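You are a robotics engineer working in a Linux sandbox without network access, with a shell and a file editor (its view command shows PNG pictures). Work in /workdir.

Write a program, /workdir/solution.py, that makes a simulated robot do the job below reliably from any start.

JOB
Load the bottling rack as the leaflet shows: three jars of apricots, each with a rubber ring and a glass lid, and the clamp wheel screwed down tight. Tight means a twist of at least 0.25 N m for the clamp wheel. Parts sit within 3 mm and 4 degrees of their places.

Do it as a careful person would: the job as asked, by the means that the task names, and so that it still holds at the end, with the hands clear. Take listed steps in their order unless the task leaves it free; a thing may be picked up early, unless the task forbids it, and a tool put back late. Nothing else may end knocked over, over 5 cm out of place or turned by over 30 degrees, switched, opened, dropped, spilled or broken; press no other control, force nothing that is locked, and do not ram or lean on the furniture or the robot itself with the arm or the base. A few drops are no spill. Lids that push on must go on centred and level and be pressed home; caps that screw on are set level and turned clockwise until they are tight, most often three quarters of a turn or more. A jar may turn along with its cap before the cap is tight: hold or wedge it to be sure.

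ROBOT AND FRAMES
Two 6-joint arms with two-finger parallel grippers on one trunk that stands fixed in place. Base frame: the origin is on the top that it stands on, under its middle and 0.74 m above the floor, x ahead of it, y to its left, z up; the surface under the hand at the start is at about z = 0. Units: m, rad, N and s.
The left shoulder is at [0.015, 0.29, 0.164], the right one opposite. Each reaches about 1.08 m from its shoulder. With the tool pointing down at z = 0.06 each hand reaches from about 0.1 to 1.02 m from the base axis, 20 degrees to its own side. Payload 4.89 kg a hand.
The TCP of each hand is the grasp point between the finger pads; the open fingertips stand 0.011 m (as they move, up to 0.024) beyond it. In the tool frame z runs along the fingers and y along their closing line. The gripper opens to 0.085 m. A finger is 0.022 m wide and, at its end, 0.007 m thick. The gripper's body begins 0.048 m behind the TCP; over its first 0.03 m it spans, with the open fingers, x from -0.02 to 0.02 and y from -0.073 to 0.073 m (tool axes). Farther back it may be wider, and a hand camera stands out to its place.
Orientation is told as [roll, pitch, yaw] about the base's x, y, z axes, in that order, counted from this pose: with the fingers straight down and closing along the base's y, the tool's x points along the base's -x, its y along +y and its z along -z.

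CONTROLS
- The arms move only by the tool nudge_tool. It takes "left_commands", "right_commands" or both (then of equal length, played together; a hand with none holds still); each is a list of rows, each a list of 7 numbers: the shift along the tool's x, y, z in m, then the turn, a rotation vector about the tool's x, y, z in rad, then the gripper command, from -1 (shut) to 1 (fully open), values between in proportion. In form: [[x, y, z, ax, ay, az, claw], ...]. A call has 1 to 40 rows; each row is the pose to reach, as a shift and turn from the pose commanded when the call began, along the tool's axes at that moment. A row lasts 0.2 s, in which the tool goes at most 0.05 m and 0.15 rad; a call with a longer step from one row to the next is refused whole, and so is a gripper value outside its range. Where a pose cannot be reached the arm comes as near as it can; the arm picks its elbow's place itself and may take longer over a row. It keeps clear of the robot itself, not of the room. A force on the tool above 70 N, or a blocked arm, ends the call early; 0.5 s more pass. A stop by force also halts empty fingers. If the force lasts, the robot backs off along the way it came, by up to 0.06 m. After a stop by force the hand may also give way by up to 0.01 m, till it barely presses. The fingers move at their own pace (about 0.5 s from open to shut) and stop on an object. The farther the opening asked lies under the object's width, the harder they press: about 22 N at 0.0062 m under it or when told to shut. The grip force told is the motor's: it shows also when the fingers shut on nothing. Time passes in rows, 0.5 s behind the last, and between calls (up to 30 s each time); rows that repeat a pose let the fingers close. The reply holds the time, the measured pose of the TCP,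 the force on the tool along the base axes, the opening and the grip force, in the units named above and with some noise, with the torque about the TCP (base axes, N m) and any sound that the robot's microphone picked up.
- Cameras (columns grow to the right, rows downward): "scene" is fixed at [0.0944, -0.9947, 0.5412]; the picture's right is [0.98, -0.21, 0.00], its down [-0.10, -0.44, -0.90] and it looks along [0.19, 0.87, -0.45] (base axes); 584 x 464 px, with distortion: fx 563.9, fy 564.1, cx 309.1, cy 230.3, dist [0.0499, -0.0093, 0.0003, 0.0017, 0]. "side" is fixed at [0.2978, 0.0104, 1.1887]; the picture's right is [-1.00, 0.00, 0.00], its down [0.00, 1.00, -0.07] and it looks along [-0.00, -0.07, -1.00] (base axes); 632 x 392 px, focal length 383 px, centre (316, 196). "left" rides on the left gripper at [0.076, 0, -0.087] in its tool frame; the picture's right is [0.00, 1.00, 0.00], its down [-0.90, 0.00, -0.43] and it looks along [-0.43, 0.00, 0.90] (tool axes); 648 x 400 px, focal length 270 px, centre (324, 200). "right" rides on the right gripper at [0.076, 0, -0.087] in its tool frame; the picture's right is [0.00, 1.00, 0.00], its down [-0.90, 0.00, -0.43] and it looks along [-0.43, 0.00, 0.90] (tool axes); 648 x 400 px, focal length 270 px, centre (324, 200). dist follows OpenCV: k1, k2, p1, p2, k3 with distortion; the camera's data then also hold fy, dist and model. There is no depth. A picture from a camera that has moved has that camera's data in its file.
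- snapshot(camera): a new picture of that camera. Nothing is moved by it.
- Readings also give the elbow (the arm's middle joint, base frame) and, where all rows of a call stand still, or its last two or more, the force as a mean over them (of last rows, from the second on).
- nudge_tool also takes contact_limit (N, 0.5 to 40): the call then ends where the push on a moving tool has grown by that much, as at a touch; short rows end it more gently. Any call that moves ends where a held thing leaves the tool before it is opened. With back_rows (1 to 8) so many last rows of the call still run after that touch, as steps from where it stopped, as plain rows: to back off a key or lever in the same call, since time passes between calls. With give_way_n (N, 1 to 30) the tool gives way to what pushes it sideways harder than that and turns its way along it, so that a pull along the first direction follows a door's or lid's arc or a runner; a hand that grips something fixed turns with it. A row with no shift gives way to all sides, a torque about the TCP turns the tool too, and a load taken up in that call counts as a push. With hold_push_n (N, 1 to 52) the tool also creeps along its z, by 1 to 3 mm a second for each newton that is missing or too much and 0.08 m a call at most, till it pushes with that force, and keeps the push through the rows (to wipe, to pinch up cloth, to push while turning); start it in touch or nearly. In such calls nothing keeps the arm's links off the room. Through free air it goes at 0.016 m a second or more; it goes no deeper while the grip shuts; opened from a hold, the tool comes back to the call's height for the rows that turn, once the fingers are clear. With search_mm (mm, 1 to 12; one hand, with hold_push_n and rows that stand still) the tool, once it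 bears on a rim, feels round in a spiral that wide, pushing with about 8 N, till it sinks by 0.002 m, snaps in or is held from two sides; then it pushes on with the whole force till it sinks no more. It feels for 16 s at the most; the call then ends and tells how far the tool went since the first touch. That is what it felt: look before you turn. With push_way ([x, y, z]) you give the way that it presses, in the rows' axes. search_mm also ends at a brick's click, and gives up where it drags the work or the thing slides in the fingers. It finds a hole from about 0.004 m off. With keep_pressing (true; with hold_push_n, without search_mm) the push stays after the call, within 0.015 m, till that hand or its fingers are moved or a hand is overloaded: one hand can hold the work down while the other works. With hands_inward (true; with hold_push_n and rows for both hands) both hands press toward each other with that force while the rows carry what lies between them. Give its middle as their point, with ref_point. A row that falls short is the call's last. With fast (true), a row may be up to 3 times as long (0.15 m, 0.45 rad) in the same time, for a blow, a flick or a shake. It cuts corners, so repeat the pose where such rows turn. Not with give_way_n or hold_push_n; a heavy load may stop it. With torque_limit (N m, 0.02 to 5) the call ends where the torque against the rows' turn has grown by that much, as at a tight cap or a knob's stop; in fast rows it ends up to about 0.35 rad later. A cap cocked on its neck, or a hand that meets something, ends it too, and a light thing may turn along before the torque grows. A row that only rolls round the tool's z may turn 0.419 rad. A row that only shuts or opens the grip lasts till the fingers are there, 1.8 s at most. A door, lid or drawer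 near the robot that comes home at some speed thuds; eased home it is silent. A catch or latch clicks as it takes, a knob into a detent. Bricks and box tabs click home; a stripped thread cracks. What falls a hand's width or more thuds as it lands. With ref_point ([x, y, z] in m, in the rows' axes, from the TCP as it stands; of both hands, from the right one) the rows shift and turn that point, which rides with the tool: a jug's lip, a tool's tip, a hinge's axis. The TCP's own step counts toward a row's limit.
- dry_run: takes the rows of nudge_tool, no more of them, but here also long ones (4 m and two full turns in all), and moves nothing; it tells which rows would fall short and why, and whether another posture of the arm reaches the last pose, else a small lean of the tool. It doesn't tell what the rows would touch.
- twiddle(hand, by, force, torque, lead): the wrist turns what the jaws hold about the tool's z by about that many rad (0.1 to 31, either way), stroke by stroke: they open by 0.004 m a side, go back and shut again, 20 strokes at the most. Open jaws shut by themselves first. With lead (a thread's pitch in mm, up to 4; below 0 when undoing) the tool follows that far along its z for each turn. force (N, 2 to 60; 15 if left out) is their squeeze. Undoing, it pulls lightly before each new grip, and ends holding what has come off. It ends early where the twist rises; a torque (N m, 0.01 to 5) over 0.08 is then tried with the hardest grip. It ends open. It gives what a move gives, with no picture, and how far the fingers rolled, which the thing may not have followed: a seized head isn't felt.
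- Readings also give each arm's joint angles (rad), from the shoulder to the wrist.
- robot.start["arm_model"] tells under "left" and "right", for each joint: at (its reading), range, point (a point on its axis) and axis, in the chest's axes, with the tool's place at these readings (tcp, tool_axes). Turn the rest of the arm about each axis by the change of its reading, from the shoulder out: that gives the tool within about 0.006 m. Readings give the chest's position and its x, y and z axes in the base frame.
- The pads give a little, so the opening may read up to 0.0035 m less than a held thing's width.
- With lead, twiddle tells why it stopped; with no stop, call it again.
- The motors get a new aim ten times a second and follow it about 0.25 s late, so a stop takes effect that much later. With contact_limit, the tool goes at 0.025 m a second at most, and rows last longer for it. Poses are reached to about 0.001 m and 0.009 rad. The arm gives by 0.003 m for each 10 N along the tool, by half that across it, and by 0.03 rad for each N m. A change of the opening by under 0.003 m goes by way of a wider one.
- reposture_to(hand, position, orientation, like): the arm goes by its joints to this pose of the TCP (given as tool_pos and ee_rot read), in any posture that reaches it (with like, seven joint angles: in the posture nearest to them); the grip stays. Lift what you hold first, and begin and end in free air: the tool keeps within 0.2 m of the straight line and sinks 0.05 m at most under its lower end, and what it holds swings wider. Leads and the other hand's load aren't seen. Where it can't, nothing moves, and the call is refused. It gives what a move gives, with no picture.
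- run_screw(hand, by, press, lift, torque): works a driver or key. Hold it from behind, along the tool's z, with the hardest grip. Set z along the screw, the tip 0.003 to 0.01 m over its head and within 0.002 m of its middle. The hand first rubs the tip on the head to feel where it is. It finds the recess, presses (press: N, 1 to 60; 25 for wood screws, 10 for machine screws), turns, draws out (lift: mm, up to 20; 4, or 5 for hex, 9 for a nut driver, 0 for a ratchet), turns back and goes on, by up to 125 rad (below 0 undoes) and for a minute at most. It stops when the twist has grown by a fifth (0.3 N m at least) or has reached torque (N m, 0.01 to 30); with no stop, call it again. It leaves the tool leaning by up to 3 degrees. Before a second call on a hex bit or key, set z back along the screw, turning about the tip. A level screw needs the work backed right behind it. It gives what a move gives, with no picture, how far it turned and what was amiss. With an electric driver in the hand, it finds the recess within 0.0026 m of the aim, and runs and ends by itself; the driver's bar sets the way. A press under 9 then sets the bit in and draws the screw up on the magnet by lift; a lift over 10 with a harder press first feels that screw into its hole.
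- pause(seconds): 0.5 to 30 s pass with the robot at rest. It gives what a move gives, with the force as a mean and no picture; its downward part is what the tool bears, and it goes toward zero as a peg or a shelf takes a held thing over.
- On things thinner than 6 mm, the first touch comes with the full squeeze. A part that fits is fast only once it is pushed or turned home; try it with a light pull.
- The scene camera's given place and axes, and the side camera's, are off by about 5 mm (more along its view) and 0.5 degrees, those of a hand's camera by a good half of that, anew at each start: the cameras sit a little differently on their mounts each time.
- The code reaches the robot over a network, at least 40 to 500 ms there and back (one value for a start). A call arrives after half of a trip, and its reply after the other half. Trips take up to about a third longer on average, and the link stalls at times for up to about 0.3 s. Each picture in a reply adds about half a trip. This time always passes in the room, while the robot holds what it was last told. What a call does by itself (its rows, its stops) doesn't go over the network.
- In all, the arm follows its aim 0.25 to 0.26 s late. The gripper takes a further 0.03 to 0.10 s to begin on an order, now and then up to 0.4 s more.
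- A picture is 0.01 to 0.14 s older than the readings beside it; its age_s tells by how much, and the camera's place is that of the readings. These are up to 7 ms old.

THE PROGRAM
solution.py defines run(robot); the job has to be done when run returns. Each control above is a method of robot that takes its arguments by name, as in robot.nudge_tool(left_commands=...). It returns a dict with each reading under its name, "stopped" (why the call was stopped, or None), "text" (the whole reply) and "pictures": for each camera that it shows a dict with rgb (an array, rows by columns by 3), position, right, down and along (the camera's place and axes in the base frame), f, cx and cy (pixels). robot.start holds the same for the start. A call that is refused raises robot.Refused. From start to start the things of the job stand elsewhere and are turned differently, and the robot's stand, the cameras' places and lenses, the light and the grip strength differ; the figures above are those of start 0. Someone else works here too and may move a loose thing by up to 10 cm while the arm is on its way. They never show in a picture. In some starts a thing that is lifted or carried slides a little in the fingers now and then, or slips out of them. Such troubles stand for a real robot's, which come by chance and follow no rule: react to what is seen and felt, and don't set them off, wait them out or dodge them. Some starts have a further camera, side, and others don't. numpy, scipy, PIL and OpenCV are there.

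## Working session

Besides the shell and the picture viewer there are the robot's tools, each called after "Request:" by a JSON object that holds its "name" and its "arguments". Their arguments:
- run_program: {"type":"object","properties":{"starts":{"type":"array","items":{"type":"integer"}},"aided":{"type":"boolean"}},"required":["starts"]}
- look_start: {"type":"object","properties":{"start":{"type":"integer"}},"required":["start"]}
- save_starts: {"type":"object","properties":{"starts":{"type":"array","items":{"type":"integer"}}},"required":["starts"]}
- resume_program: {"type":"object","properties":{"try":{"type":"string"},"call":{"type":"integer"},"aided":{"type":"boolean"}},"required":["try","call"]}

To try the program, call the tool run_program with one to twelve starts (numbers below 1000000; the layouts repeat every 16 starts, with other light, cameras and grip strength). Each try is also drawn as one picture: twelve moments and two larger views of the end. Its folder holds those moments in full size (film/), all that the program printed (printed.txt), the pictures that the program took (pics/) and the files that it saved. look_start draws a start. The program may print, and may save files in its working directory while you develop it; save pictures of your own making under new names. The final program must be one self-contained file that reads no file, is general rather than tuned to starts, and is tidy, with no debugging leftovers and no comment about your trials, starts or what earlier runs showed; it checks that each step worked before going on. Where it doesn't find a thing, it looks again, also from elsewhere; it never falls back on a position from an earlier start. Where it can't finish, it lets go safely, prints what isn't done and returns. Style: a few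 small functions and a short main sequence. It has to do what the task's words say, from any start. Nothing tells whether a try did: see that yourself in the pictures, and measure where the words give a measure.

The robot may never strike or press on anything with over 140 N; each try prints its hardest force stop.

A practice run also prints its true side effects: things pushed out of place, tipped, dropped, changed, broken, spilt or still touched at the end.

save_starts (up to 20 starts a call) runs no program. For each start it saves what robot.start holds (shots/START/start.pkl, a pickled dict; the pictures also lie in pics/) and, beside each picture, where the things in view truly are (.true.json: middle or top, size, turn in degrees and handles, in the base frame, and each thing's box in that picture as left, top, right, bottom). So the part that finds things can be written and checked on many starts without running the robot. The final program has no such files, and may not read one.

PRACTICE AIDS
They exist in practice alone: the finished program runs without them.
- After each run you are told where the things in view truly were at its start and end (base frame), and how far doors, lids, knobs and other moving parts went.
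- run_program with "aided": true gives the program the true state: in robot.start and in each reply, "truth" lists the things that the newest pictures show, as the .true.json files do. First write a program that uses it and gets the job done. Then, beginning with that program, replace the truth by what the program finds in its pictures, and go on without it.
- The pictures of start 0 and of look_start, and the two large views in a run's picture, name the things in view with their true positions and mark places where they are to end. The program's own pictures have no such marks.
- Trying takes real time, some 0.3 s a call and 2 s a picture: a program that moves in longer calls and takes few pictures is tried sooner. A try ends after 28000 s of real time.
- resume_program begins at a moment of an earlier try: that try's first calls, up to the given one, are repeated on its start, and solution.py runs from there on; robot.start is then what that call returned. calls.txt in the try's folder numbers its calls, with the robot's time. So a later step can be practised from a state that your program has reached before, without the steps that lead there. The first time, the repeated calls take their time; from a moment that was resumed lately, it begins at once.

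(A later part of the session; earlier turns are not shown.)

```bash
cd /workdir && cat -n src/b_vision.py
```

```text
     1	# ---------------------------------------------------------------- vision
     2	
     3	GRID = 0.002
     4	# Per kind: the height at which it is sought, the band of radii that it fills, a band that it leaves bare,
     5	# and the least share of bare table around it.
     6	TEMPLATE = {"stand": (0.005, (0.078, 0.087), (0.094, 0.102), 0.45), "ring": (0.019, (0.0222, 0.0255), (0.031, 0.036), 0.2),
     7	            "lid": (0.007, (0, 0.025), (0.034, 0.042), 0.5), "wheel": (0.003, (0.048, 0.057), (0.063, 0.071), 0.5)}
     8	# Per kind: its round walls as radius, lower edge, upper edge, and 1 for an outer wall or -1 for that of a hole.
     9	WALLS = {"stand": [(0.09, 0.003, 0.006, 1)],
    10	         "jar": [(0.0271, 0.0605, 0.0605, 1), (0.0271, 0.001, 0.001, 1), (0.02, 0.068, 0.068, 1)],
    11	         "lid": [(0.0266, 0.0015, 0.013, 1)],
    12	         "ring": [(0.027, 0, 0.003, 1), (0.021, 0, 0.003, -1)],
    13	         "wheel": [(0.0588, 0.0005, 0.003, 1), (0.0442, 0.0015, 0.003, -1)]}
    14	# How far a fit may move a part: along its x, y and z, and about them.
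    15	LEVEL, TURNING = [0.005, 0.005, 0, 0, 0, 0], [0.005, 0.005, 0, 0, 0, 0.03]
    16	SLIDING, TILTING = [0, 0, 0.005, 0, 0, 0], [0, 0, 0.005, 0.03, 0.1, 0]
    17	# How a jar or a ring may lie after a fall, on its side or leaning, and how far a fit may move it from there.
    18	FALLEN = {"jar": (frame([-0.034, 0, 0.027], [0, np.pi / 2, 0]), [0.0005, 0.005, 0.005, 0.15, 0.02, 0]),
    19	          "ring": (frame([0, 0, 0], [0, 0.2, 0]), [0.005, 0.005, 0.005, 0.15, 0.15, 0])}
    20	
    21	
    22	def ramp(values, low, high):
    23	    return np.clip((values - low) / (high - low), 0, 1)
    24	
    25	
    26	class View:
    27	    """A hand camera's picture, with its colours taken relative to the table's grey."""
    28	
    29	    def __init__(self, picture, tool, mount, opening):
    30	        self.tool, self.pose, self.shape = tool, tool @ mount, picture["rgb"].shape[:2]
    31	        self.focal, self.centre = picture["f"], np.array([picture["cx"], picture["cy"]]) - 0.5
    32	        self.clear = self.beside_fingers(opening)
    33	        smooth = cv2.GaussianBlur(picture["rgb"].astype(np.float32), (0, 0), 0.7)
    34	        r, g, b = np.log(smooth + 8).transpose(2, 0, 1)
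    35	        light, warm, green = (r + g + b) / 3, r - b, g - (r + b) / 2
    36	        plain = (abs(warm) < 0.3) & (abs(green) < 0.06) & (light > 4.2) & self.clear
    37	        self.table = self.table_top(light, warm, green, plain)
    38	        grey = self.table if self.table.any() else self.clear
    39	        self.warm, self.green = warm - np.median(warm[grey]), green - np.median(green[grey])
    40	        self.rgb = smooth / np.median(smooth[grey], axis=0)
    41	        shade = (abs(self.warm) < 0.2) & (abs(self.green) < 0.04) & (self.rgb.mean(axis=2) < 0.85) & self.clear
    42	        self.ground = self.table | shade
    43	
    44	    def project(self, points):
    45	        local = (points - self.pose[:3, 3]) @ self.pose[:3, :3]
    46	        return local[..., :2] / np.maximum(local[..., 2:], 0.001) * self.focal + self.centre
    47	
    48	    def beside_fingers(self, opening):
    49	        tip, half = fingertip(opening), opening / 2
    50	        boxes = [(0.012, half, half + 0.009, tip, tip - 0.04), (0.009, half, half + 0.018, tip - 0.012, tip - 0.04),
    51	                 (0.016, half - 0.002, half + 0.03, tip - 0.04, -0.06), (0.02, 0.04, 0.075, tip - 0.042, -0.07),
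    52	                 (0.02, 0, 0.05, -0.058, -0.07)]
    53	        hidden = [self.mask(carry(self.tool, np.array(list(product((-x, x), (side * inner, side * outer), ends)))))
    54	                  for x, inner, outer, *ends in boxes for side in (-1, 1)]
    55	        return cv2.dilate(np.any(hidden, axis=0).astype(np.uint8), np.ones((7, 7))) == 0
    56	
    57	    def at_height(self, pixel, height):
    58	        ray = self.pose[:3, :3] @ np.append((pixel - self.centre) / self.focal, 1)
    59	        return self.pose[:3, 3] + ray * (height - self.pose[2, 3]) / min(ray[2], -0.01)
    60	
    61	    def mask(self, points):
    62	        hull = cv2.convexHull(self.project(points).astype(np.int32))
    63	        return cv2.fillConvexPoly(np.zeros(self.shape, np.uint8), hull, 1) > 0
    64	
    65	    def silhouette(self, pose, radius, height):
    66	        rims = [radius * unit(np.arange(24) * np.pi / 12) + [0, 0, z] for z in (0, height)]
    67	        return self.mask(carry(pose, np.concatenate(rims)))
    68	
    69	    def hide(self, pose, radius, height):
    70	        self.clear &= ~self.silhouette(pose, radius, height)
    71	
    72	    @staticmethod
    73	    def table_top(light, warm, green, plain):
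    74	        """The largest grey patch without sharp edges, which leaves out the leaflet and the floor."""
    75	        steps = [cv2.morphologyEx(cv2.blur(c, (3, 3)), cv2.MORPH_GRADIENT, np.ones((5, 5))) for c in (light, warm, green)]
    76	        smooth = plain & (steps[0] < 0.09) & (steps[1] < 0.09) & (steps[2] < 0.04)
    77	        _, labels = cv2.connectedComponents(cv2.erode(smooth.astype(np.uint8), np.ones((3, 3))), connectivity=4)
    78	        return (labels > 0) & (labels == 1 + np.bincount(labels.ravel(), minlength=2)[1:].argmax())
    79	
    80	    def shows_table(self, pose):
    81	        """Whether bare table is seen at this place."""
    82	        return self.sample(self.table.astype(np.float32), self.project(carry(pose, 0.01 * unit(np.arange(6.0))))).min() > 0.5
    83	
    84	    def likeness(self, kind):
    85	        """From 0 to 1, how much each pixel has the colour of this kind of part."""
    86	        warm, green = self.warm, self.green
    87	        if kind == "stand":
    88	            return ramp(-warm, 0.04, 0.16) * ramp(-green, -0.04, -0.02)
    89	        if kind == "jar":
    90	            return ramp(warm, 0.5, 0.8) * ramp(green, -0.12, -0.06)
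    91	        if kind == "ring":
    92	            return ramp(-green, 0.03, 0.15)
    93	        if kind == "lid":
    94	            return ramp(green, 0.02, 0.05) * ramp(-abs(warm), -0.2, -0.12)
    95	        return ramp(green, 0.01, 0.03) * ramp(warm, 0.06, 0.13) * ramp(-warm, -0.6, -0.45)
    96	
    97	    def contrast(self, kind):
    98	        """A picture that rises across the outline of this kind of part, going inward."""
    99	        if kind == "stand":
   100	            return -self.rgb.mean(axis=2)
   101	        if kind == "ring":
   102	            return self.rgb @ np.float32([1, -2, 1])
   103	        if kind == "wheel":
   104	            return ramp(self.warm + 3 * self.green, -0.1, 0.6)
   105	        return ramp(self.green, -0.01, 0.07)
   106	
   107	    def sample(self, image, pixels):
   108	        return map_coordinates(image, [pixels[..., 1], pixels[..., 0]], order=1, output=np.float32)
   109	
   110	
   111	def band_mean(image, band):
   112	    reach = int(band[1] / GRID) + 1
   113	    radii = np.hypot(*np.mgrid[-reach:reach + 1, -reach:reach + 1]) * GRID
   114	    kernel = ((radii >= band[0]) & (radii <= band[1])).astype(np.float32)
   115	    return cv2.filter2D(image, -1, kernel / kernel.sum(), borderType=cv2.BORDER_CONSTANT)
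   116	
   117	
   118	def spot(view, kind):
   119	    """Rough places of the parts of one kind that lie on the table, the likeliest first."""
   120	    if kind == "jar":
   121	        return spot_jars(view)
   122	    height, filled, bare, least_ground = TEMPLATE[kind]
   123	    x, y = np.mgrid[-0.15:0.7:GRID, -0.95:0.95:GRID]
   124	    pixels = view.project(np.dstack([x, y, np.full_like(x, height)])).astype(np.float32)
   125	    clear, like, ground = (cv2.remap(image.astype(np.float32), pixels, None, cv2.INTER_LINEAR)
   126	                          for image in (view.clear, view.likeness(kind) * view.clear, view.ground))
   127	    seen, around = band_mean(clear, filled), (RADIUS[kind] + 0.02, RADIUS[kind] + 0.06)
   128	    score = band_mean(like, filled) / (seen + 0.02) - band_mean(like, bare) / (band_mean(clear, bare) + 0.02)
   129	    score *= ramp(seen, 0.3, 0.7) * (band_mean(ground, around) > least_ground * band_mean(clear, around))
   130	    if kind == "wheel":
   131	        score *= band_mean(like, (0.025, 0.04)) < 0.7
   132	    found = []
   133	    while score.max() > (0.7 if kind == "lid" else 0.55):
   134	        peak = np.unravel_index(score.argmax(), score.shape)
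   135	        found.append(ring_at(view, [x[peak], y[peak], height]) if kind == "ring" else frame([x[peak], y[peak], 0]))
   136	        score[np.hypot(x - x[peak], y - y[peak]) < 1.8 * RADIUS[kind]] = 0
   137	    return found
   138	
   139	
   140	def ring_at(view, middle):
   141	    """A ring's pose: on the rail, with x along it, where there is wood around it, and else on the table."""
   142	    angles = np.arange(72) * np.pi / 36
   143	    wood = (view.warm > 0.25) & (view.likeness("jar") < 0.9) & view.clear
   144	    radii = np.linspace(0.038, 0.075, 6)[:, None, None]
   145	    seen = view.sample(wood.astype(np.float32), view.project(middle + radii * unit(angles) - [0, 0, 0.01])).mean(axis=0)
   146	    inside = view.sample(wood.astype(np.float32), view.project(middle + 0.01 * unit(angles))).mean()
   147	    if inside < 0.3:
   148	        return frame(view.at_height(view.project(np.array(middle)), HEIGHT["ring"] / 2) * [1, 1, 0])
   149	    return frame([*middle[:2], RAIL_TOP], [0, 0, np.angle(seen @ np.exp(2j * angles)) / 2])
   150	
   151	
   152	def spot_jars(view):
   153	    """Orange patches that have the shape of a standing jar's contents and bare table around them."""
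   154	    orange = cv2.morphologyEx(((view.likeness("jar") > 0.3) & view.clear).astype(np.uint8), cv2.MORPH_CLOSE, np.ones((3, 3)))
   155	    _, labels, sizes, middles = cv2.connectedComponentsWithStats(orange)
   156	    found = []
   157	    for label in np.flatnonzero(sizes[1:, cv2.CC_STAT_AREA] > 200) + 1:
   158	        pose = frame(view.at_height(middles[label], 0.035) * [1, 1, 0])
   159	        patch, body = labels == label, view.silhouette(pose, 0.023, 0.055)
   160	        around = view.silhouette(pose, 0.065, 0.055) & ~view.silhouette(pose, 0.04, 0.065) & view.clear
   161	        if (patch & body).sum() > 0.6 * (patch | body).sum() and (view.table & around).sum() > 0.2 * around.sum() + 50:
   162	            found.append(pose)
   163	    return found
   164	
   165	
   166	def wall(eye, centre, radius, low, high, sense, count):
   167	    """Outline of an upright round wall as seen from eye: points, and the ways along and out of it there."""
   168	    out = unit(np.arange(count) * 2 * np.pi / count)
   169	    points = centre + radius * out
   170	    points[:, 2] = np.where(sense * ((eye - points) * out).sum(axis=1) > 0, low, high)
   171	    return np.stack([points, np.cross([0, 0, 1], out), sense * out], axis=1)
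   172	
   173	
   174	def flanks(eye, radius, low, high):
   175	    """The two straight sides in the outline of a tall round wall."""
   176	    spread = np.arccos(radius / np.hypot(*eye[:2]))
   177	    sides = unit(np.arctan2(eye[1], eye[0]) + np.array([-spread, spread]))
   178	    return np.array([[radius * out + [0, 0, z], [0, 0, 1], out] for out in sides for z in np.linspace(low, high, 14)])
   179	
   180	
   181	def outline(kind, pose, view):
   182	    """The edges that a part shows in this view, in the part's own frame."""
   183	    eye = carry(np.linalg.inv(pose), view.pose[:3, 3])
   184	    edges = [wall(eye, np.zeros(3), *sizes, 144 if kind == "stand" else 72) for sizes in WALLS[kind]]
   185	    if kind == "stand":
   186	        edges += [wall(eye, socket_of(np.eye(4), index)[:3, 3], radius, SOCKET_TOP, SOCKET_TOP, sense, 36)
   187	                  for index in range(3) for radius, sense in ((SOCKET_RIM, -1), (SOCKET_BORE, 1))]
   188	    if kind == "jar" and np.hypot(*eye[:2]) > RADIUS[kind] + 0.001:
   189	        edges.append(flanks(eye, 0.0271, 0.001, 0.0605))
   190	    edges = np.concatenate(edges)
   191	    if kind == "jar":  # Its neck shows only where it stands out from its body.
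   192	        pixels = view.project(carry(pose, edges[:, 0])).astype(np.float32)
   193	        hull = cv2.convexHull(pixels)
   194	        edges = edges[[cv2.pointPolygonTest(hull, pixel.tolist(), True) < 0.2 for pixel in pixels]]
   195	    return edges
   196	
   197	
   198	def trace(view, kind, pose, reach):
   199	    """Seek a part's edges within reach (pixels) of where this pose puts them.
   200	
   201	    Gives the edge points that were found (part's frame), their pixels and normals, and how many were in sight.
   202	    """
   203	    points, along, out = outline(kind, pose, view).transpose(1, 0, 2)
   204	    pixels, ahead, beyond = (view.project(carry(pose, points + 1e-4 * way)) for way in (0, along, out))
   205	    normals = (ahead - pixels)[:, ::-1] * [1, -1]
   206	    normals *= (np.sign(((beyond - pixels) * normals).sum(axis=1)) / np.linalg.norm(normals, axis=1))[:, None]
   207	    steps = np.arange(-reach - 0.75, reach + 0.8, 0.25)
   208	    probes = pixels[:, None] + normals[:, None] * steps[:, None]
   209	    in_sight = view.sample(view.clear.astype(np.float32), probes).min(axis=1) > 0.99
   210	    profile = view.sample(view.contrast(kind), probes)
   211	    fall = profile[:, :-6] - profile[:, 6:]
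   212	    best = fall[:, 1:-1].argmax(axis=1) + 1
   213	    before, peak, after = (fall[np.arange(len(best)), best + k] for k in (-1, 0, 1))
   214	    found = in_sight & (peak > (0.03 if kind == "stand" else 0.12)) & (peak >= before) & (peak >= after)
   215	    offset = steps[best + 3] + 0.125 * (after - before) / np.maximum(2 * peak - before - after, 1e-6)
   216	    return points[found], (pixels + normals * offset[:, None])[found], normals[found], in_sight.sum()
   217	
   218	
   219	def misfit(view, pose, traced):
   220	    points, pixels, normals, _ = traced
   221	    return ((view.project(carry(pose, points)) - pixels) * normals).sum(axis=1)
   222	
   223	
   224	def agreement(view, pose, traced):
   225	    """The share of the edges in sight that lie where this pose puts them."""
   226	    return (abs(misfit(view, pose, traced)) < 1).sum() / max(traced[3], 40)
   227	
   228	
   229	def nudged(pose, change):
   230	    return pose @ frame(change[:3], change[3:])
   231	
   232	
   233	def fit(view, kind, guess, slack, reaches=(8, 5, 3, 2, 2)):
   234	    """Lay a part's outline on the picture; slack tells how far each of the six freedoms may be off.
   235	
   236	    Gives the pose and the share of the edges in sight that agree with it.
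   237	    """
   238	    slack, change = np.array(slack), np.zeros(6)
   239	    for reach in reaches:
   240	        traced = trace(view, kind, nudged(guess, change * slack), reach)
   241	        change = least_squares(lambda c: np.append(misfit(view, nudged(guess, c * slack), traced), 0.3 * c), change,
   242	                               loss="cauchy", f_scale=reach / 5, max_nfev=15).x
   243	    pose = nudged(guess, change * slack)
   244	    return pose, agreement(view, pose, traced)
   245	
   246	
   247	def fit_loose(view, kind, guess):
   248	    """A loose part's pose: level, unless it clearly lies otherwise."""
   249	    level = fit(view, kind, guess, LEVEL)
   250	    if level[1] > 0.8 or kind not in FALLEN:
   251	        return level
   252	    lying, slack = FALLEN[kind]
   253	    fits = [fit(view, kind, turned(guess, angle) @ lying, slack) for angle in np.arange(18) * np.pi / 9]
   254	    fallen = max(fits, key=lambda found: found[1])
   255	    return fallen if fallen[1] > max(level[1] + 0.2, 0.45) else level
   256	
   257	
   258	def fit_held(view, kind, guess):
   259	    """A held part's pose; it may have slid down in the fingers, or tipped between them."""
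   260	    fits = [fit(view, kind, raised(guess, -slide), SLIDING) for slide in np.arange(0, HEIGHT[kind] / 3, 0.007)]
   261	    slid = max(fits, key=lambda found: found[1])
   262	    tipped = fit(view, kind, guess, TILTING) if kind in ("ring", "lid") else slid
   263	    return tipped if tipped[1] > slid[1] + 0.2 else slid
   264	
   265	
   266	def fit_stand(view, guess):
   267	    """The empty stand's pose, with the way its sockets lie sought anew."""
   268	    guess = fit(view, "stand", guess, LEVEL, (8, 4, 2))[0]
   269	    tries = [turned(guess, angle) for angle in np.radians(np.arange(-60, 60, 2))]
   270	    guess = max(tries, key=lambda pose: agreement(view, pose, trace(view, "stand", pose, 2)))
   271	    return fit(view, "stand", guess, TURNING, (4, 3, 2, 2))[0]
   272	
   273	
   274	def fit_mount(views, mount, stand):
   275	    """How the camera sits on the hand, from views of the stand: mount, stand's pose, the worst view's agreement."""
   276	    def place(x):
   277	        for view in views:
   278	            view.pose = view.tool @ nudged(mount, x[:6])
   279	        return nudged(stand, [x[6], x[7], 0, 0, 0, x[8]])
   280	
   281	    def errors(x):
   282	        pose = place(x)
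   283	        return np.concatenate([misfit(view, pose, t) for view, t in zip(views, traced)] + [50 * x[:6]])
   284	
   285	    slack = [0.01, 0.01, 0.005, 0, 0, 0.02]
   286	    x, traced = np.zeros(9), [trace(view, "stand", fit(view, "stand", stand, slack, (12, 8, 4, 2))[0], 2) for view in views]
   287	    for _ in range(3):
   288	        x = least_squares(errors, x, loss="soft_l1", f_scale=0.3, x_scale=0.001).x
   289	        traced = [trace(view, "stand", place(x), 2) for view in views]
   290	    pose = place(x)
   291	    return nudged(mount, x[:6]), pose, min(agreement(view, pose, t) for view, t in zip(views, traced))
```

```bash
cd /workdir && cat -n src/c_motion.py
```

```text
     1	
     2	
     3	# ---------------------------------------------------------------- motion
     4	
     5	OPEN, WRIST, WRIST_OFFSET = 0.085, 0.242, 0.133
     6	NEAREST, FARTHEST, MOST_TWIST = 0.275, 0.88, 2.6
     7	LOW, HIGH = 0.17, 0.34  # Heights of the TCP that clear the parts, and the leaflet.
     8	
     9	
    10	class Arm:
    11	    def __init__(self, robot, name):
    12	        self.robot, self.name, self.reply = robot, name, robot.start
    13	        self.side = 1 if name == "left" else -1
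    14	        self.base = np.add(robot.start["chest position"], robot.start["arm_model"][name]["point"][0])
    15	        self.aim, self.opening, self.parked = self.pose, OPEN, False
    16	        picture = robot.start["pictures"][name]
    17	        camera = frame(picture["position"])
    18	        camera[:3, :3] = np.transpose([picture["right"], picture["down"], picture["along"]])
    19	        self.mount = np.linalg.inv(self.pose) @ camera
    20	
    21	    def read(self, what):
    22	        return self.reply[f"{self.name}_{what}"]
    23	
    24	    @property
    25	    def pose(self):
    26	        roll, pitch, yaw = self.read("ee_rot")
    27	        return tool_pose(self.read("tool_pos"), yaw, pitch, roll)
    28	
    29	    def look(self):
    30	        picture = self.robot.snapshot(camera=self.name)["pictures"][self.name]
    31	        return View(picture, self.pose, self.mount, self.read("grip_width"))
    32	
    33	    def polar(self, pose):
    34	        """A pose as the arm has it: the wrist's distance and bearing from its base, height, twist and pitch."""
    35	        x, y, _ = backed(pose, WRIST)[:3, 3] - self.base
    36	        distance, bearing = np.hypot(x, y), np.arctan2(y, x)
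    37	        yaw, pitch = yaw_pitch(pose)
    38	        return np.array([distance, bearing, pose[2, 3], wrap(yaw - self.heading(distance, bearing)), pitch])
    39	
    40	    def heading(self, distance, bearing):
    41	        return bearing + self.side * np.arcsin(min(1.0, WRIST_OFFSET / distance))
    42	
    43	    def from_polar(self, distance, bearing, height, twist, pitch):
    44	        wrist = tool_pose(self.base + distance * unit(bearing), self.heading(distance, bearing) + twist, pitch)
    45	        pose = backed(wrist, -WRIST)
    46	        pose[2, 3] = height
    47	        return pose
    48	
    49	    def within_reach(self, pose):
    50	        distance, *others = self.polar(pose)
    51	        return self.from_polar(np.clip(distance, NEAREST + 0.01, FARTHEST), *others)
    52	
    53	    def shoulder(self, pose):
    54	        """Points along the middle of the shoulder's housing, when the tool is at this pose."""
    55	        return self.base + np.outer([0, 0.07, 0.14], unit(self.heading(*self.polar(pose)[:2]) - self.side * np.pi / 2))
    56	
    57	    def route(self, goal):
    58	        """Up, across and down to the goal; straight, but round the arm's own base and without winding the wrist."""
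    59	        start, end = self.polar(self.pose), self.polar(goal)
    60	        start[2], end[2] = max(start[2], LOW), max(end[2], LOW)
    61	        way = np.linspace(start, end, 2 + int(max(abs(end - start)[[1, 3]]) / 0.25))
    62	        spread = min(abs(end[1] - start[1]) / 2, 1.2)
    63	        way[:, 0] = np.maximum(way[:, 0] * np.cos(spread) / np.cos(np.linspace(-spread, spread, len(way))), 0.36)
    64	        return [self.from_polar(*point) for point in (start, *way, end)] + [goal]
    65	
    66	    def commands(self, poses):
    67	        """Rows count from the commanded pose, but along the axes that the tool really has."""
    68	        axes, turn, rows = self.pose[:3, :3], np.zeros(3), []
    69	        for pose in poses:
    70	            short = turn_of(axes.T @ pose[:3, :3] @ self.aim[:3, :3].T @ axes)
    71	            long = short * (1 - 2 * np.pi / (np.linalg.norm(short) + 1e-9))
    72	            turn = short if np.linalg.norm(short - turn) <= np.linalg.norm(long - turn) else long
    73	            rows.append([*((pose - self.aim)[:3, 3] @ axes).tolist(), *turn.tolist(), 2 * self.opening / OPEN - 1])
    74	        return {f"{self.name}_commands": rows}
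    75	
    76	    def reaches(self, poses):
    77	        return "every row is in reach" in self.robot.dry_run(**self.commands(poses))
    78	
    79	    def move(self, poses, step=0.04, **options):
    80	        """Go through the poses; tells whether the arm got to the last one without being stopped."""
    81	        rows = []
    82	        for start, goal in zip([self.aim] + poses, poses):
    83	            change = np.linalg.inv(start) @ goal
    84	            count = 1 + int(max(np.linalg.norm(change[:3, 3]) / step, np.linalg.norm(turn_of(change)) / 0.14))
    85	            rows += [between(start, goal, (k + 1) / count) for k in range(count)]
    86	        for first in range(0, len(rows), 20):
    87	            part = rows[first:first + 20]
    88	            self.reply = self.robot.nudge_tool(**self.commands(part + part[-1:]), **options)
    89	            miss = np.linalg.norm((self.pose - part[-1])[:3, 3])
    90	            if self.reply["stopped"] or miss > 0.008:
    91	                self.aim = self.pose
    92	                return False
    93	            # A small miss is mostly the arm's scatter; a larger one shows where the commanded pose really lies.
    94	            self.aim = between(part[-1], self.pose, min(0.3 + 250 * miss, 0.9))
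    95	        return True
    96	
    97	    def settle(self, goal):
    98	        """Go to a pose in free air, and mend what the arm is off by."""
    99	        for _ in range(4):
   100	            if not self.move([goal]) or apart(self.pose, goal) < 0.0005:
   101	                break
   102	
   103	    def grip(self, opening):
   104	        self.opening = opening
   105	        self.move([self.aim, self.aim])
   106	        return self.read("grip_width")
   107	
   108	    def travel(self, goal):
   109	        self.parked = False
   110	        return self.move(self.route(goal))
   111	
   112	    def park(self):
   113	        if not self.parked:
   114	            self.parked = self.travel(self.from_polar(0.4, self.side * 2.4, HIGH, -self.side * 1.5, 0))
   115	
   116	
   117	def hand_points(opening):
   118	    """Points on the fingers, the gripper's body, the wrist and the camera, in the tool frame."""
   119	    half = opening / 2
   120	    slabs = [(fingertip(opening), 0.011, half + 0.007), (0, 0.011, half + 0.012), (-0.02, 0.016, half + 0.028)]
   121	    points = [[x, s * y, z] for z, width, outer in slabs for x in (-width, 0, width) for y in (half, outer) for s in (-1, 1)]
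   122	    points += [[x, y, z] for z in (-0.048, -0.063, -0.078) for x in (-0.02, 0.02) for y in np.linspace(-0.073, 0.073, 13)]
   123	    points += [0.045 * unit(a) + [0, 0, z] for z in np.arange(-0.085, -0.3, -0.03) for a in np.arange(12) * np.pi / 6]
   124	    points += [[x, y, z] for x in (0.055, 0.08, 0.105) for y in (-0.025, 0, 0.025) for z in (-0.072, -0.11)]
   125	    return np.array(points)
   126	
   127	
   128	def clearance(points, posts):
   129	    """The least gap between points and upright posts, each given as x, y, radius and height."""
   130	    beside = np.linalg.norm(points[:, None, :2] - posts[:, :2], axis=2) - posts[:, 2]
   131	    return np.maximum(beside, points[:, None, 2] - posts[:, 3]).min()
```

```bash
cd /workdir && cat -n src/d_job.py | sed -n 1,240p
```

```text
     1	
     2	
     3	# ---------------------------------------------------------------- what is where
     4	
     5	COUNT = {"jar": 3, "ring": 3, "lid": 3, "wheel": 1}
     6	SEAT = {"jar": 0.006, "ring": 0.066, "lid": 0.069, "wheel": 0.0877}  # Height of a part's foot once it is set down.
     7	TABLE = 0.68, 0.83  # How far the table goes ahead and to either side.
     8	# Hand poses to look from, as x, y, yaw and pitch for the left arm; the right arm mirrors them.
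     9	LOOKOUTS = [(0.45, 0.1, 0, 0.25), (0.26, 0.08, 0, 0.3), (0.48, 0.45, 0, 0.2), (0.34, 0.45, 0, 0.55), (0.17, 0.7, 1.2, 0.55)]
    10	
    11	
    12	class Stuck(Exception):
    13	    """The job can't be carried on."""
    14	
    15	
    16	class Scene:
    17	    """The arms, the stand, the loose parts, the places on the ring rest and how high each socket is filled."""
    18	
    19	    def __init__(self, robot):
    20	        self.arms = [Arm(robot, "left"), Arm(robot, "right")]
    21	        self.stand, self.loose, self.rail, self.filled = None, [], [], [SOCKET_TOP] * 3
    22	        self.barred = []  # Tool poses that the arms didn't get to after all.
    23	
    24	    def parts(self, kind):
    25	        return [pose for other, pose in self.loose if other == kind]
    26	
    27	    def forget(self, pose):
    28	        self.loose = [(kind, other) for kind, other in self.loose if apart(pose, other) > 0.035]
    29	
    30	    def make_room(self, arm):
    31	        for other in self.arms:
    32	            if other is not arm:
    33	                other.park()
    34	
    35	    def note_stand(self, view):
    36	        for pose in spot(view, "stand")[:1]:
    37	            if self.stand is None:
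    38	                self.stand = pose
    39	            elif 0.01 < apart(pose, self.stand) < 0.15:
    40	                self.stand = moved_to(self.stand, pose)
    41	
    42	    def note(self, view):
    43	        """Bring what is known up to date with a picture taken by an empty hand."""
    44	        if max(self.filled) == SOCKET_TOP:
    45	            self.note_stand(view)
    46	        for index, top in enumerate(self.filled):
    47	            if top > SOCKET_TOP:
    48	                view.hide(socket_of(self.stand, index), SOCKET_RIM, top)
    49	        self.loose = [(kind, pose) for kind, pose in self.loose if not view.shows_table(pose)]
    50	        for kind in COUNT:
    51	            for pose in spot(view, kind):
    52	                if pose[0, 3] < TABLE[0] and abs(pose[1, 3]) < TABLE[1] and (self.stand is None or apart(pose, self.stand) > 0.06):
    53	                    self.forget(pose)
    54	                    self.loose.append((kind, pose))
    55	                    if pose[2, 3] > 0:
    56	                        self.rail = [other for other in self.rail if apart(pose, other) > 0.04] + [pose]
    57	
    58	    def seat(self, kind, index):
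    59	        return raised(self.stand if kind == "wheel" else socket_of(self.stand, index), SEAT[kind])
    60	
    61	    def posts(self, place):
    62	        """Upright posts that stand for everything but the part at this place."""
    63	        things = [(pose, RADIUS[kind], pose[2, 3] + HEIGHT[kind]) for kind, pose in self.loose if kind != "wheel"]
    64	        things += [(pose, *sizes) for pose in self.parts("wheel") for sizes in ((RADIUS["wheel"], 0.004), (0.02, HEIGHT["wheel"]))]
    65	        things += [(socket_of(self.stand, k), RADIUS["jar"], top) for k, top in enumerate(self.filled)]
    66	        things += [(self.stand, 0.005, ROD_TOP)]
    67	        things = [thing for thing in things if apart(thing[0], place) > 0.025]
    68	        things += [(self.stand, RADIUS["stand"], HEIGHT["stand"]), (np.eye(4), 0.07, 1)]
    69	        things += [(pose, 0.045, REST_TOP) for pose in self.rail]
    70	        things += [(pose @ frame([x, 0, 0]), 0.009, RAIL_TOP) for pose in self.rail for x in (-0.04, -0.025, 0.025, 0.04)]
    71	        things += [(frame(arm.base), radius, top) for arm in self.arms for radius, top in ((0.075, 0.1), (0.06, 0.24))]
    72	        return np.array([[*pose[:2, 3], radius, top] for pose, radius, top in things])
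    73	
    74	
    75	def survey(scene, satisfied):
    76	    """Look over the table from one place after another, until what is wanted has been seen."""
    77	    for lookouts in (LOOKOUTS[:2], LOOKOUTS[2:]):
    78	        for arm in sorted(scene.arms, key=lambda arm: arm.parked):
    79	            for x, y, yaw, pitch in lookouts:
    80	                if satisfied():
    81	                    return True
    82	                scene.make_room(arm)
    83	                goal = tool_pose([x, arm.side * y, 0.34], arm.side * yaw, pitch)
    84	                if arm.reaches(arm.route(goal)):
    85	                    arm.travel(goal)
    86	                    scene.note(arm.look())
    87	    return satisfied()
    88	
    89	
    90	def calibrate(scene, arm):
    91	    """Learn how this arm's camera sits, and just where the stand is, by viewing the stand from four sides."""
    92	    for _ in range(4):
    93	        scene.make_room(arm)
    94	        heading, views = arm.heading(*arm.polar(tool_pose(scene.stand[:3, 3], 0))[:2]), []
    95	        for twist, height, pitch in ((0, 0.24, 0.44), (-1.5, 0.14, 0), (0, 0.15, -0.3), (1.5, 0.14, 0)):
    96	            position = scene.stand[:3, 3] + (0.02 + 0.2 * pitch) * unit(heading + twist) + [0, 0, height]
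    97	            goal = arm.within_reach(tool_pose(position, heading + twist, pitch))
    98	            if arm.reaches(arm.route(goal)):
    99	                arm.travel(goal)
   100	                views.append(arm.look())
   101	                scene.note(views[-1])
   102	        if len(views) >= 3:
   103	            mount, stand, agreed = fit_mount(views, arm.mount, fit_stand(views[-1], scene.stand))
   104	            if agreed > 0.5:
   105	                arm.mount, scene.stand = mount, stand
   106	                return
   107	    raise Stuck(f"the {arm.name} camera gives no clear view of the stand")
   108	
   109	
   110	# ---------------------------------------------------------------- planning
   111	
   112	WIDTH = {"jar": 0.054, "ring": 0.054, "lid": 0.054, "wheel": 0.036}
   113	GRIP = {"jar": 0, "ring": 0.049, "lid": 0.04, "wheel": 0}  # The opening asked for, to hold a part.
   114	TIPS = {"jar": 0.026, "ring": -0.0035, "lid": 0.003, "wheel": 0.018}  # Height of the fingertips over the part's foot.
   115	SPARE, OVERHEAD = 0.016, 0.115  # Extra opening around a part, and a height that clears everything on the table.
   116	PITCHES = (0, 0.2, 0.35, 0.5, 0.65, 0.8, 0.95)  # How far the hand may lean to get at a part.
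   117	
   118	
   119	def grasp_of(kind, part, pitch):
   120	    """The tool's pose in the frame of a part that it holds, leaning about the line between the fingers."""
   121	    floor = REST_TOP + 0.0035 if part[2, 3] > REST_TOP else -0.001 if kind == "ring" else 0.0005
   122	    lowest = floor + 0.011 * np.sin(pitch) - part[2, 3]
   123	    shift = -0.006 if kind == "ring" and lowest > 0 else 0  # Then only a corner of each pad gets down to the ring.
   124	    return backed(tool_pose([shift, 0, max(TIPS[kind], lowest)], 0, pitch), fingertip(WIDTH[kind]))
   125	
   126	
   127	def options(scene, arm, kind, place, grasp):
   128	    """The tool poses, as (cost, pose), in which this arm has room to hold a part at this place."""
   129	    posts, found = scene.posts(place), []
   130	    points = np.concatenate([hand_points(WIDTH[kind]), hand_points(WIDTH[kind] + SPARE)])
   131	    for yaw in np.arange(24) * np.pi / 12:
   132	        tool = turned(place, yaw) @ grasp
   133	        distance, _, height, twist, pitch = arm.polar(tool)
   134	        forearm = height + WRIST * np.cos(pitch) + 0.1 * np.sin(pitch) * np.cos(twist)  # Height of its lower end.
   135	        if NEAREST < distance < FARTHEST and abs(twist) < MOST_TWIST and forearm > 0.14:
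   136	            shoulder = np.linalg.norm((arm.shoulder(tool) - place[:3, 3])[:, :2], axis=1).min() - 0.085 - RADIUS[kind]
   137	            gap = min(clearance(carry(tool, points), posts), shoulder)
   138	            if gap > 0.003 and not any(apart(tool, other) < 0.01 and np.allclose(tool, other, atol=0.4) for other in scene.barred):
   139	                found.append((0.15 * abs(twist) + 40 * max(0, 0.02 - gap) + 0.5 * distance + 0.2 * arm.parked, tool))
   140	    return found
   141	
   142	
   143	def first_in_reach(scene, choices):
   144	    """Of (cost, arm, tool pose, ...) the cheapest that its arm can really get to, without the cost."""
   145	    for _, arm, tool, *more in sorted(choices, key=lambda choice: choice[0])[:16]:
   146	        scene.make_room(arm)
   147	        if arm.reaches(arm.route(tool)):
   148	            return arm, tool, *more
   149	    return None
   150	
   151	
   152	def plan_pick(scene, kind, index):
   153	    """Arm, tool pose and grasp for a loose part: upright where possible, and best with the seat in that arm's reach."""
   154	    for pitch in PITCHES:
   155	        choices = []
   156	        for arm, part in product(scene.arms, scene.parts(kind)):
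   157	            grasp = grasp_of(kind, part, pitch)
   158	            onward = min((cost for cost, _ in options(scene, arm, kind, scene.seat(kind, index), grasp)), default=5)
   159	            choices += [(cost + onward, arm, tool, grasp) for cost, tool in options(scene, arm, kind, part, grasp)]
   160	        plan = first_in_reach(scene, choices)
   161	        if plan:
   162	            return plan
   163	    return None
   164	
   165	
   166	# ---------------------------------------------------------------- handling
   167	
   168	# How high over its seat a part stands when it bears on the rim, and from how high it is let down with care.
   169	RIM = {"jar": 0.014, "ring": 0.008, "lid": 0.005, "wheel": 0.011}
   170	HOVER = {"jar": 0.027, "ring": 0.012, "lid": 0.012, "wheel": 0.024}
   171	
   172	
   173	def holds(arm, kind):
   174	    return arm.opening == GRIP[kind] and abs(arm.read("grip_width") - WIDTH[kind]) < 0.0025
   175	
   176	
   177	def lifted(tool, height):
   178	    """The tool pose raised so that its TCP is at this height."""
   179	    return raised(tool, max(0, height - tool[2, 3]))
   180	
   181	
   182	def pick(scene, kind, index):
   183	    """Grip a loose part and lift it. Gives the arm and its grasp, or None where the part wasn't as expected."""
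   184	    plan = plan_pick(scene, kind, index)
   185	    if not plan:
   186	        scene.loose = [(other, pose) for other, pose in scene.loose if other != kind]
   187	        survey(scene, lambda: plan_pick(scene, kind, index))
   188	        return None
   189	    arm, tool, grasp = plan
   190	    expected, arm.opening = tool @ np.linalg.inv(grasp), OPEN
   191	    arm.travel(lifted(tool, OVERHEAD + 0.012))
   192	    view = arm.look()
   193	    scene.forget(expected)
   194	    scene.note(view)
   195	    guess = min(scene.parts(kind) + [frame([9, 9, 0])], key=lambda pose: apart(pose, expected))
   196	    part, agreed = fit_loose(view, kind, moved_to(expected, guess) if apart(guess, expected) < 0.025 else expected)
   197	    if tilt(part) > 0.01:
   198	        set_right(scene, kind, part)
   199	        return None
   200	    tool = part @ grasp
   201	    if agreed < 0.35 or clearance(carry(tool, hand_points(WIDTH[kind] + SPARE)), scene.posts(part)) < 0.001:
   202	        return None
   203	    arm.opening = WIDTH[kind] + SPARE
   204	    arm.settle(lifted(tool, OVERHEAD + 0.012))
   205	    if arm.move([tool], step=0.005, contact_limit=4):
   206	        arm.settle(tool)
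   207	        again, agreed = fit(arm.look(), kind, part, LEVEL)
   208	        if agreed > 0.3 and apart(again, part) < 0.003:
   209	            arm.grip(GRIP[kind])
   210	    else:
   211	        scene.barred.append(tool)
   212	    if not holds(arm, kind):
   213	        let_go(arm, kind)
   214	        scene.note(arm.look())
   215	        return None
   216	    scene.forget(part)
   217	    held = np.linalg.inv(arm.pose) @ part
   218	    held[1, 3] = 0
   219	    away = min(((part[:3, 3] - other.base) * [1, 1, 0] for other in scene.arms), key=np.linalg.norm)
   220	    away *= max(0, (0.115 + RADIUS[kind]) / np.linalg.norm(away) - 1)
   221	    arm.move([raised(tool, 0.004), frame(away) @ raised(tool, 0.03)], step=0.01)
   222	    return arm, np.linalg.inv(held)
   223	
   224	
   225	def let_go(arm, kind):
   226	    arm.grip(WIDTH[kind] + SPARE)
   227	    arm.move([raised(arm.aim, 0.02), lifted(raised(arm.aim, 0.06), OVERHEAD + 0.012)], step=0.02)
   228	    arm.grip(OPEN)
   229	
   230	
   231	def find_seat(scene, view, kind, index):
   232	    """Where the part has to go, measured on what it is to sit on; None where that isn't seen."""
   233	    stand, agreed = fit(view, "stand", scene.stand, TURNING if kind == "jar" else LEVEL)
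   234	    if agreed > 0.25:
   235	        scene.stand = between(scene.stand, stand, agreed if apart(stand, scene.stand) < 0.003 else 1)
   236	    if kind in ("jar", "wheel"):  # The wheel hides most of the stand.
   237	        return scene.seat(kind, index) if agreed > 0.25 or kind == "wheel" else None
   238	    under = "jar" if kind == "ring" else "ring"
   239	    pose, agreed = fit(view, under, scene.seat(under, index), LEVEL)
   240	    return moved_to(scene.seat(kind, index), pose) if agreed > 0.4 else None
```

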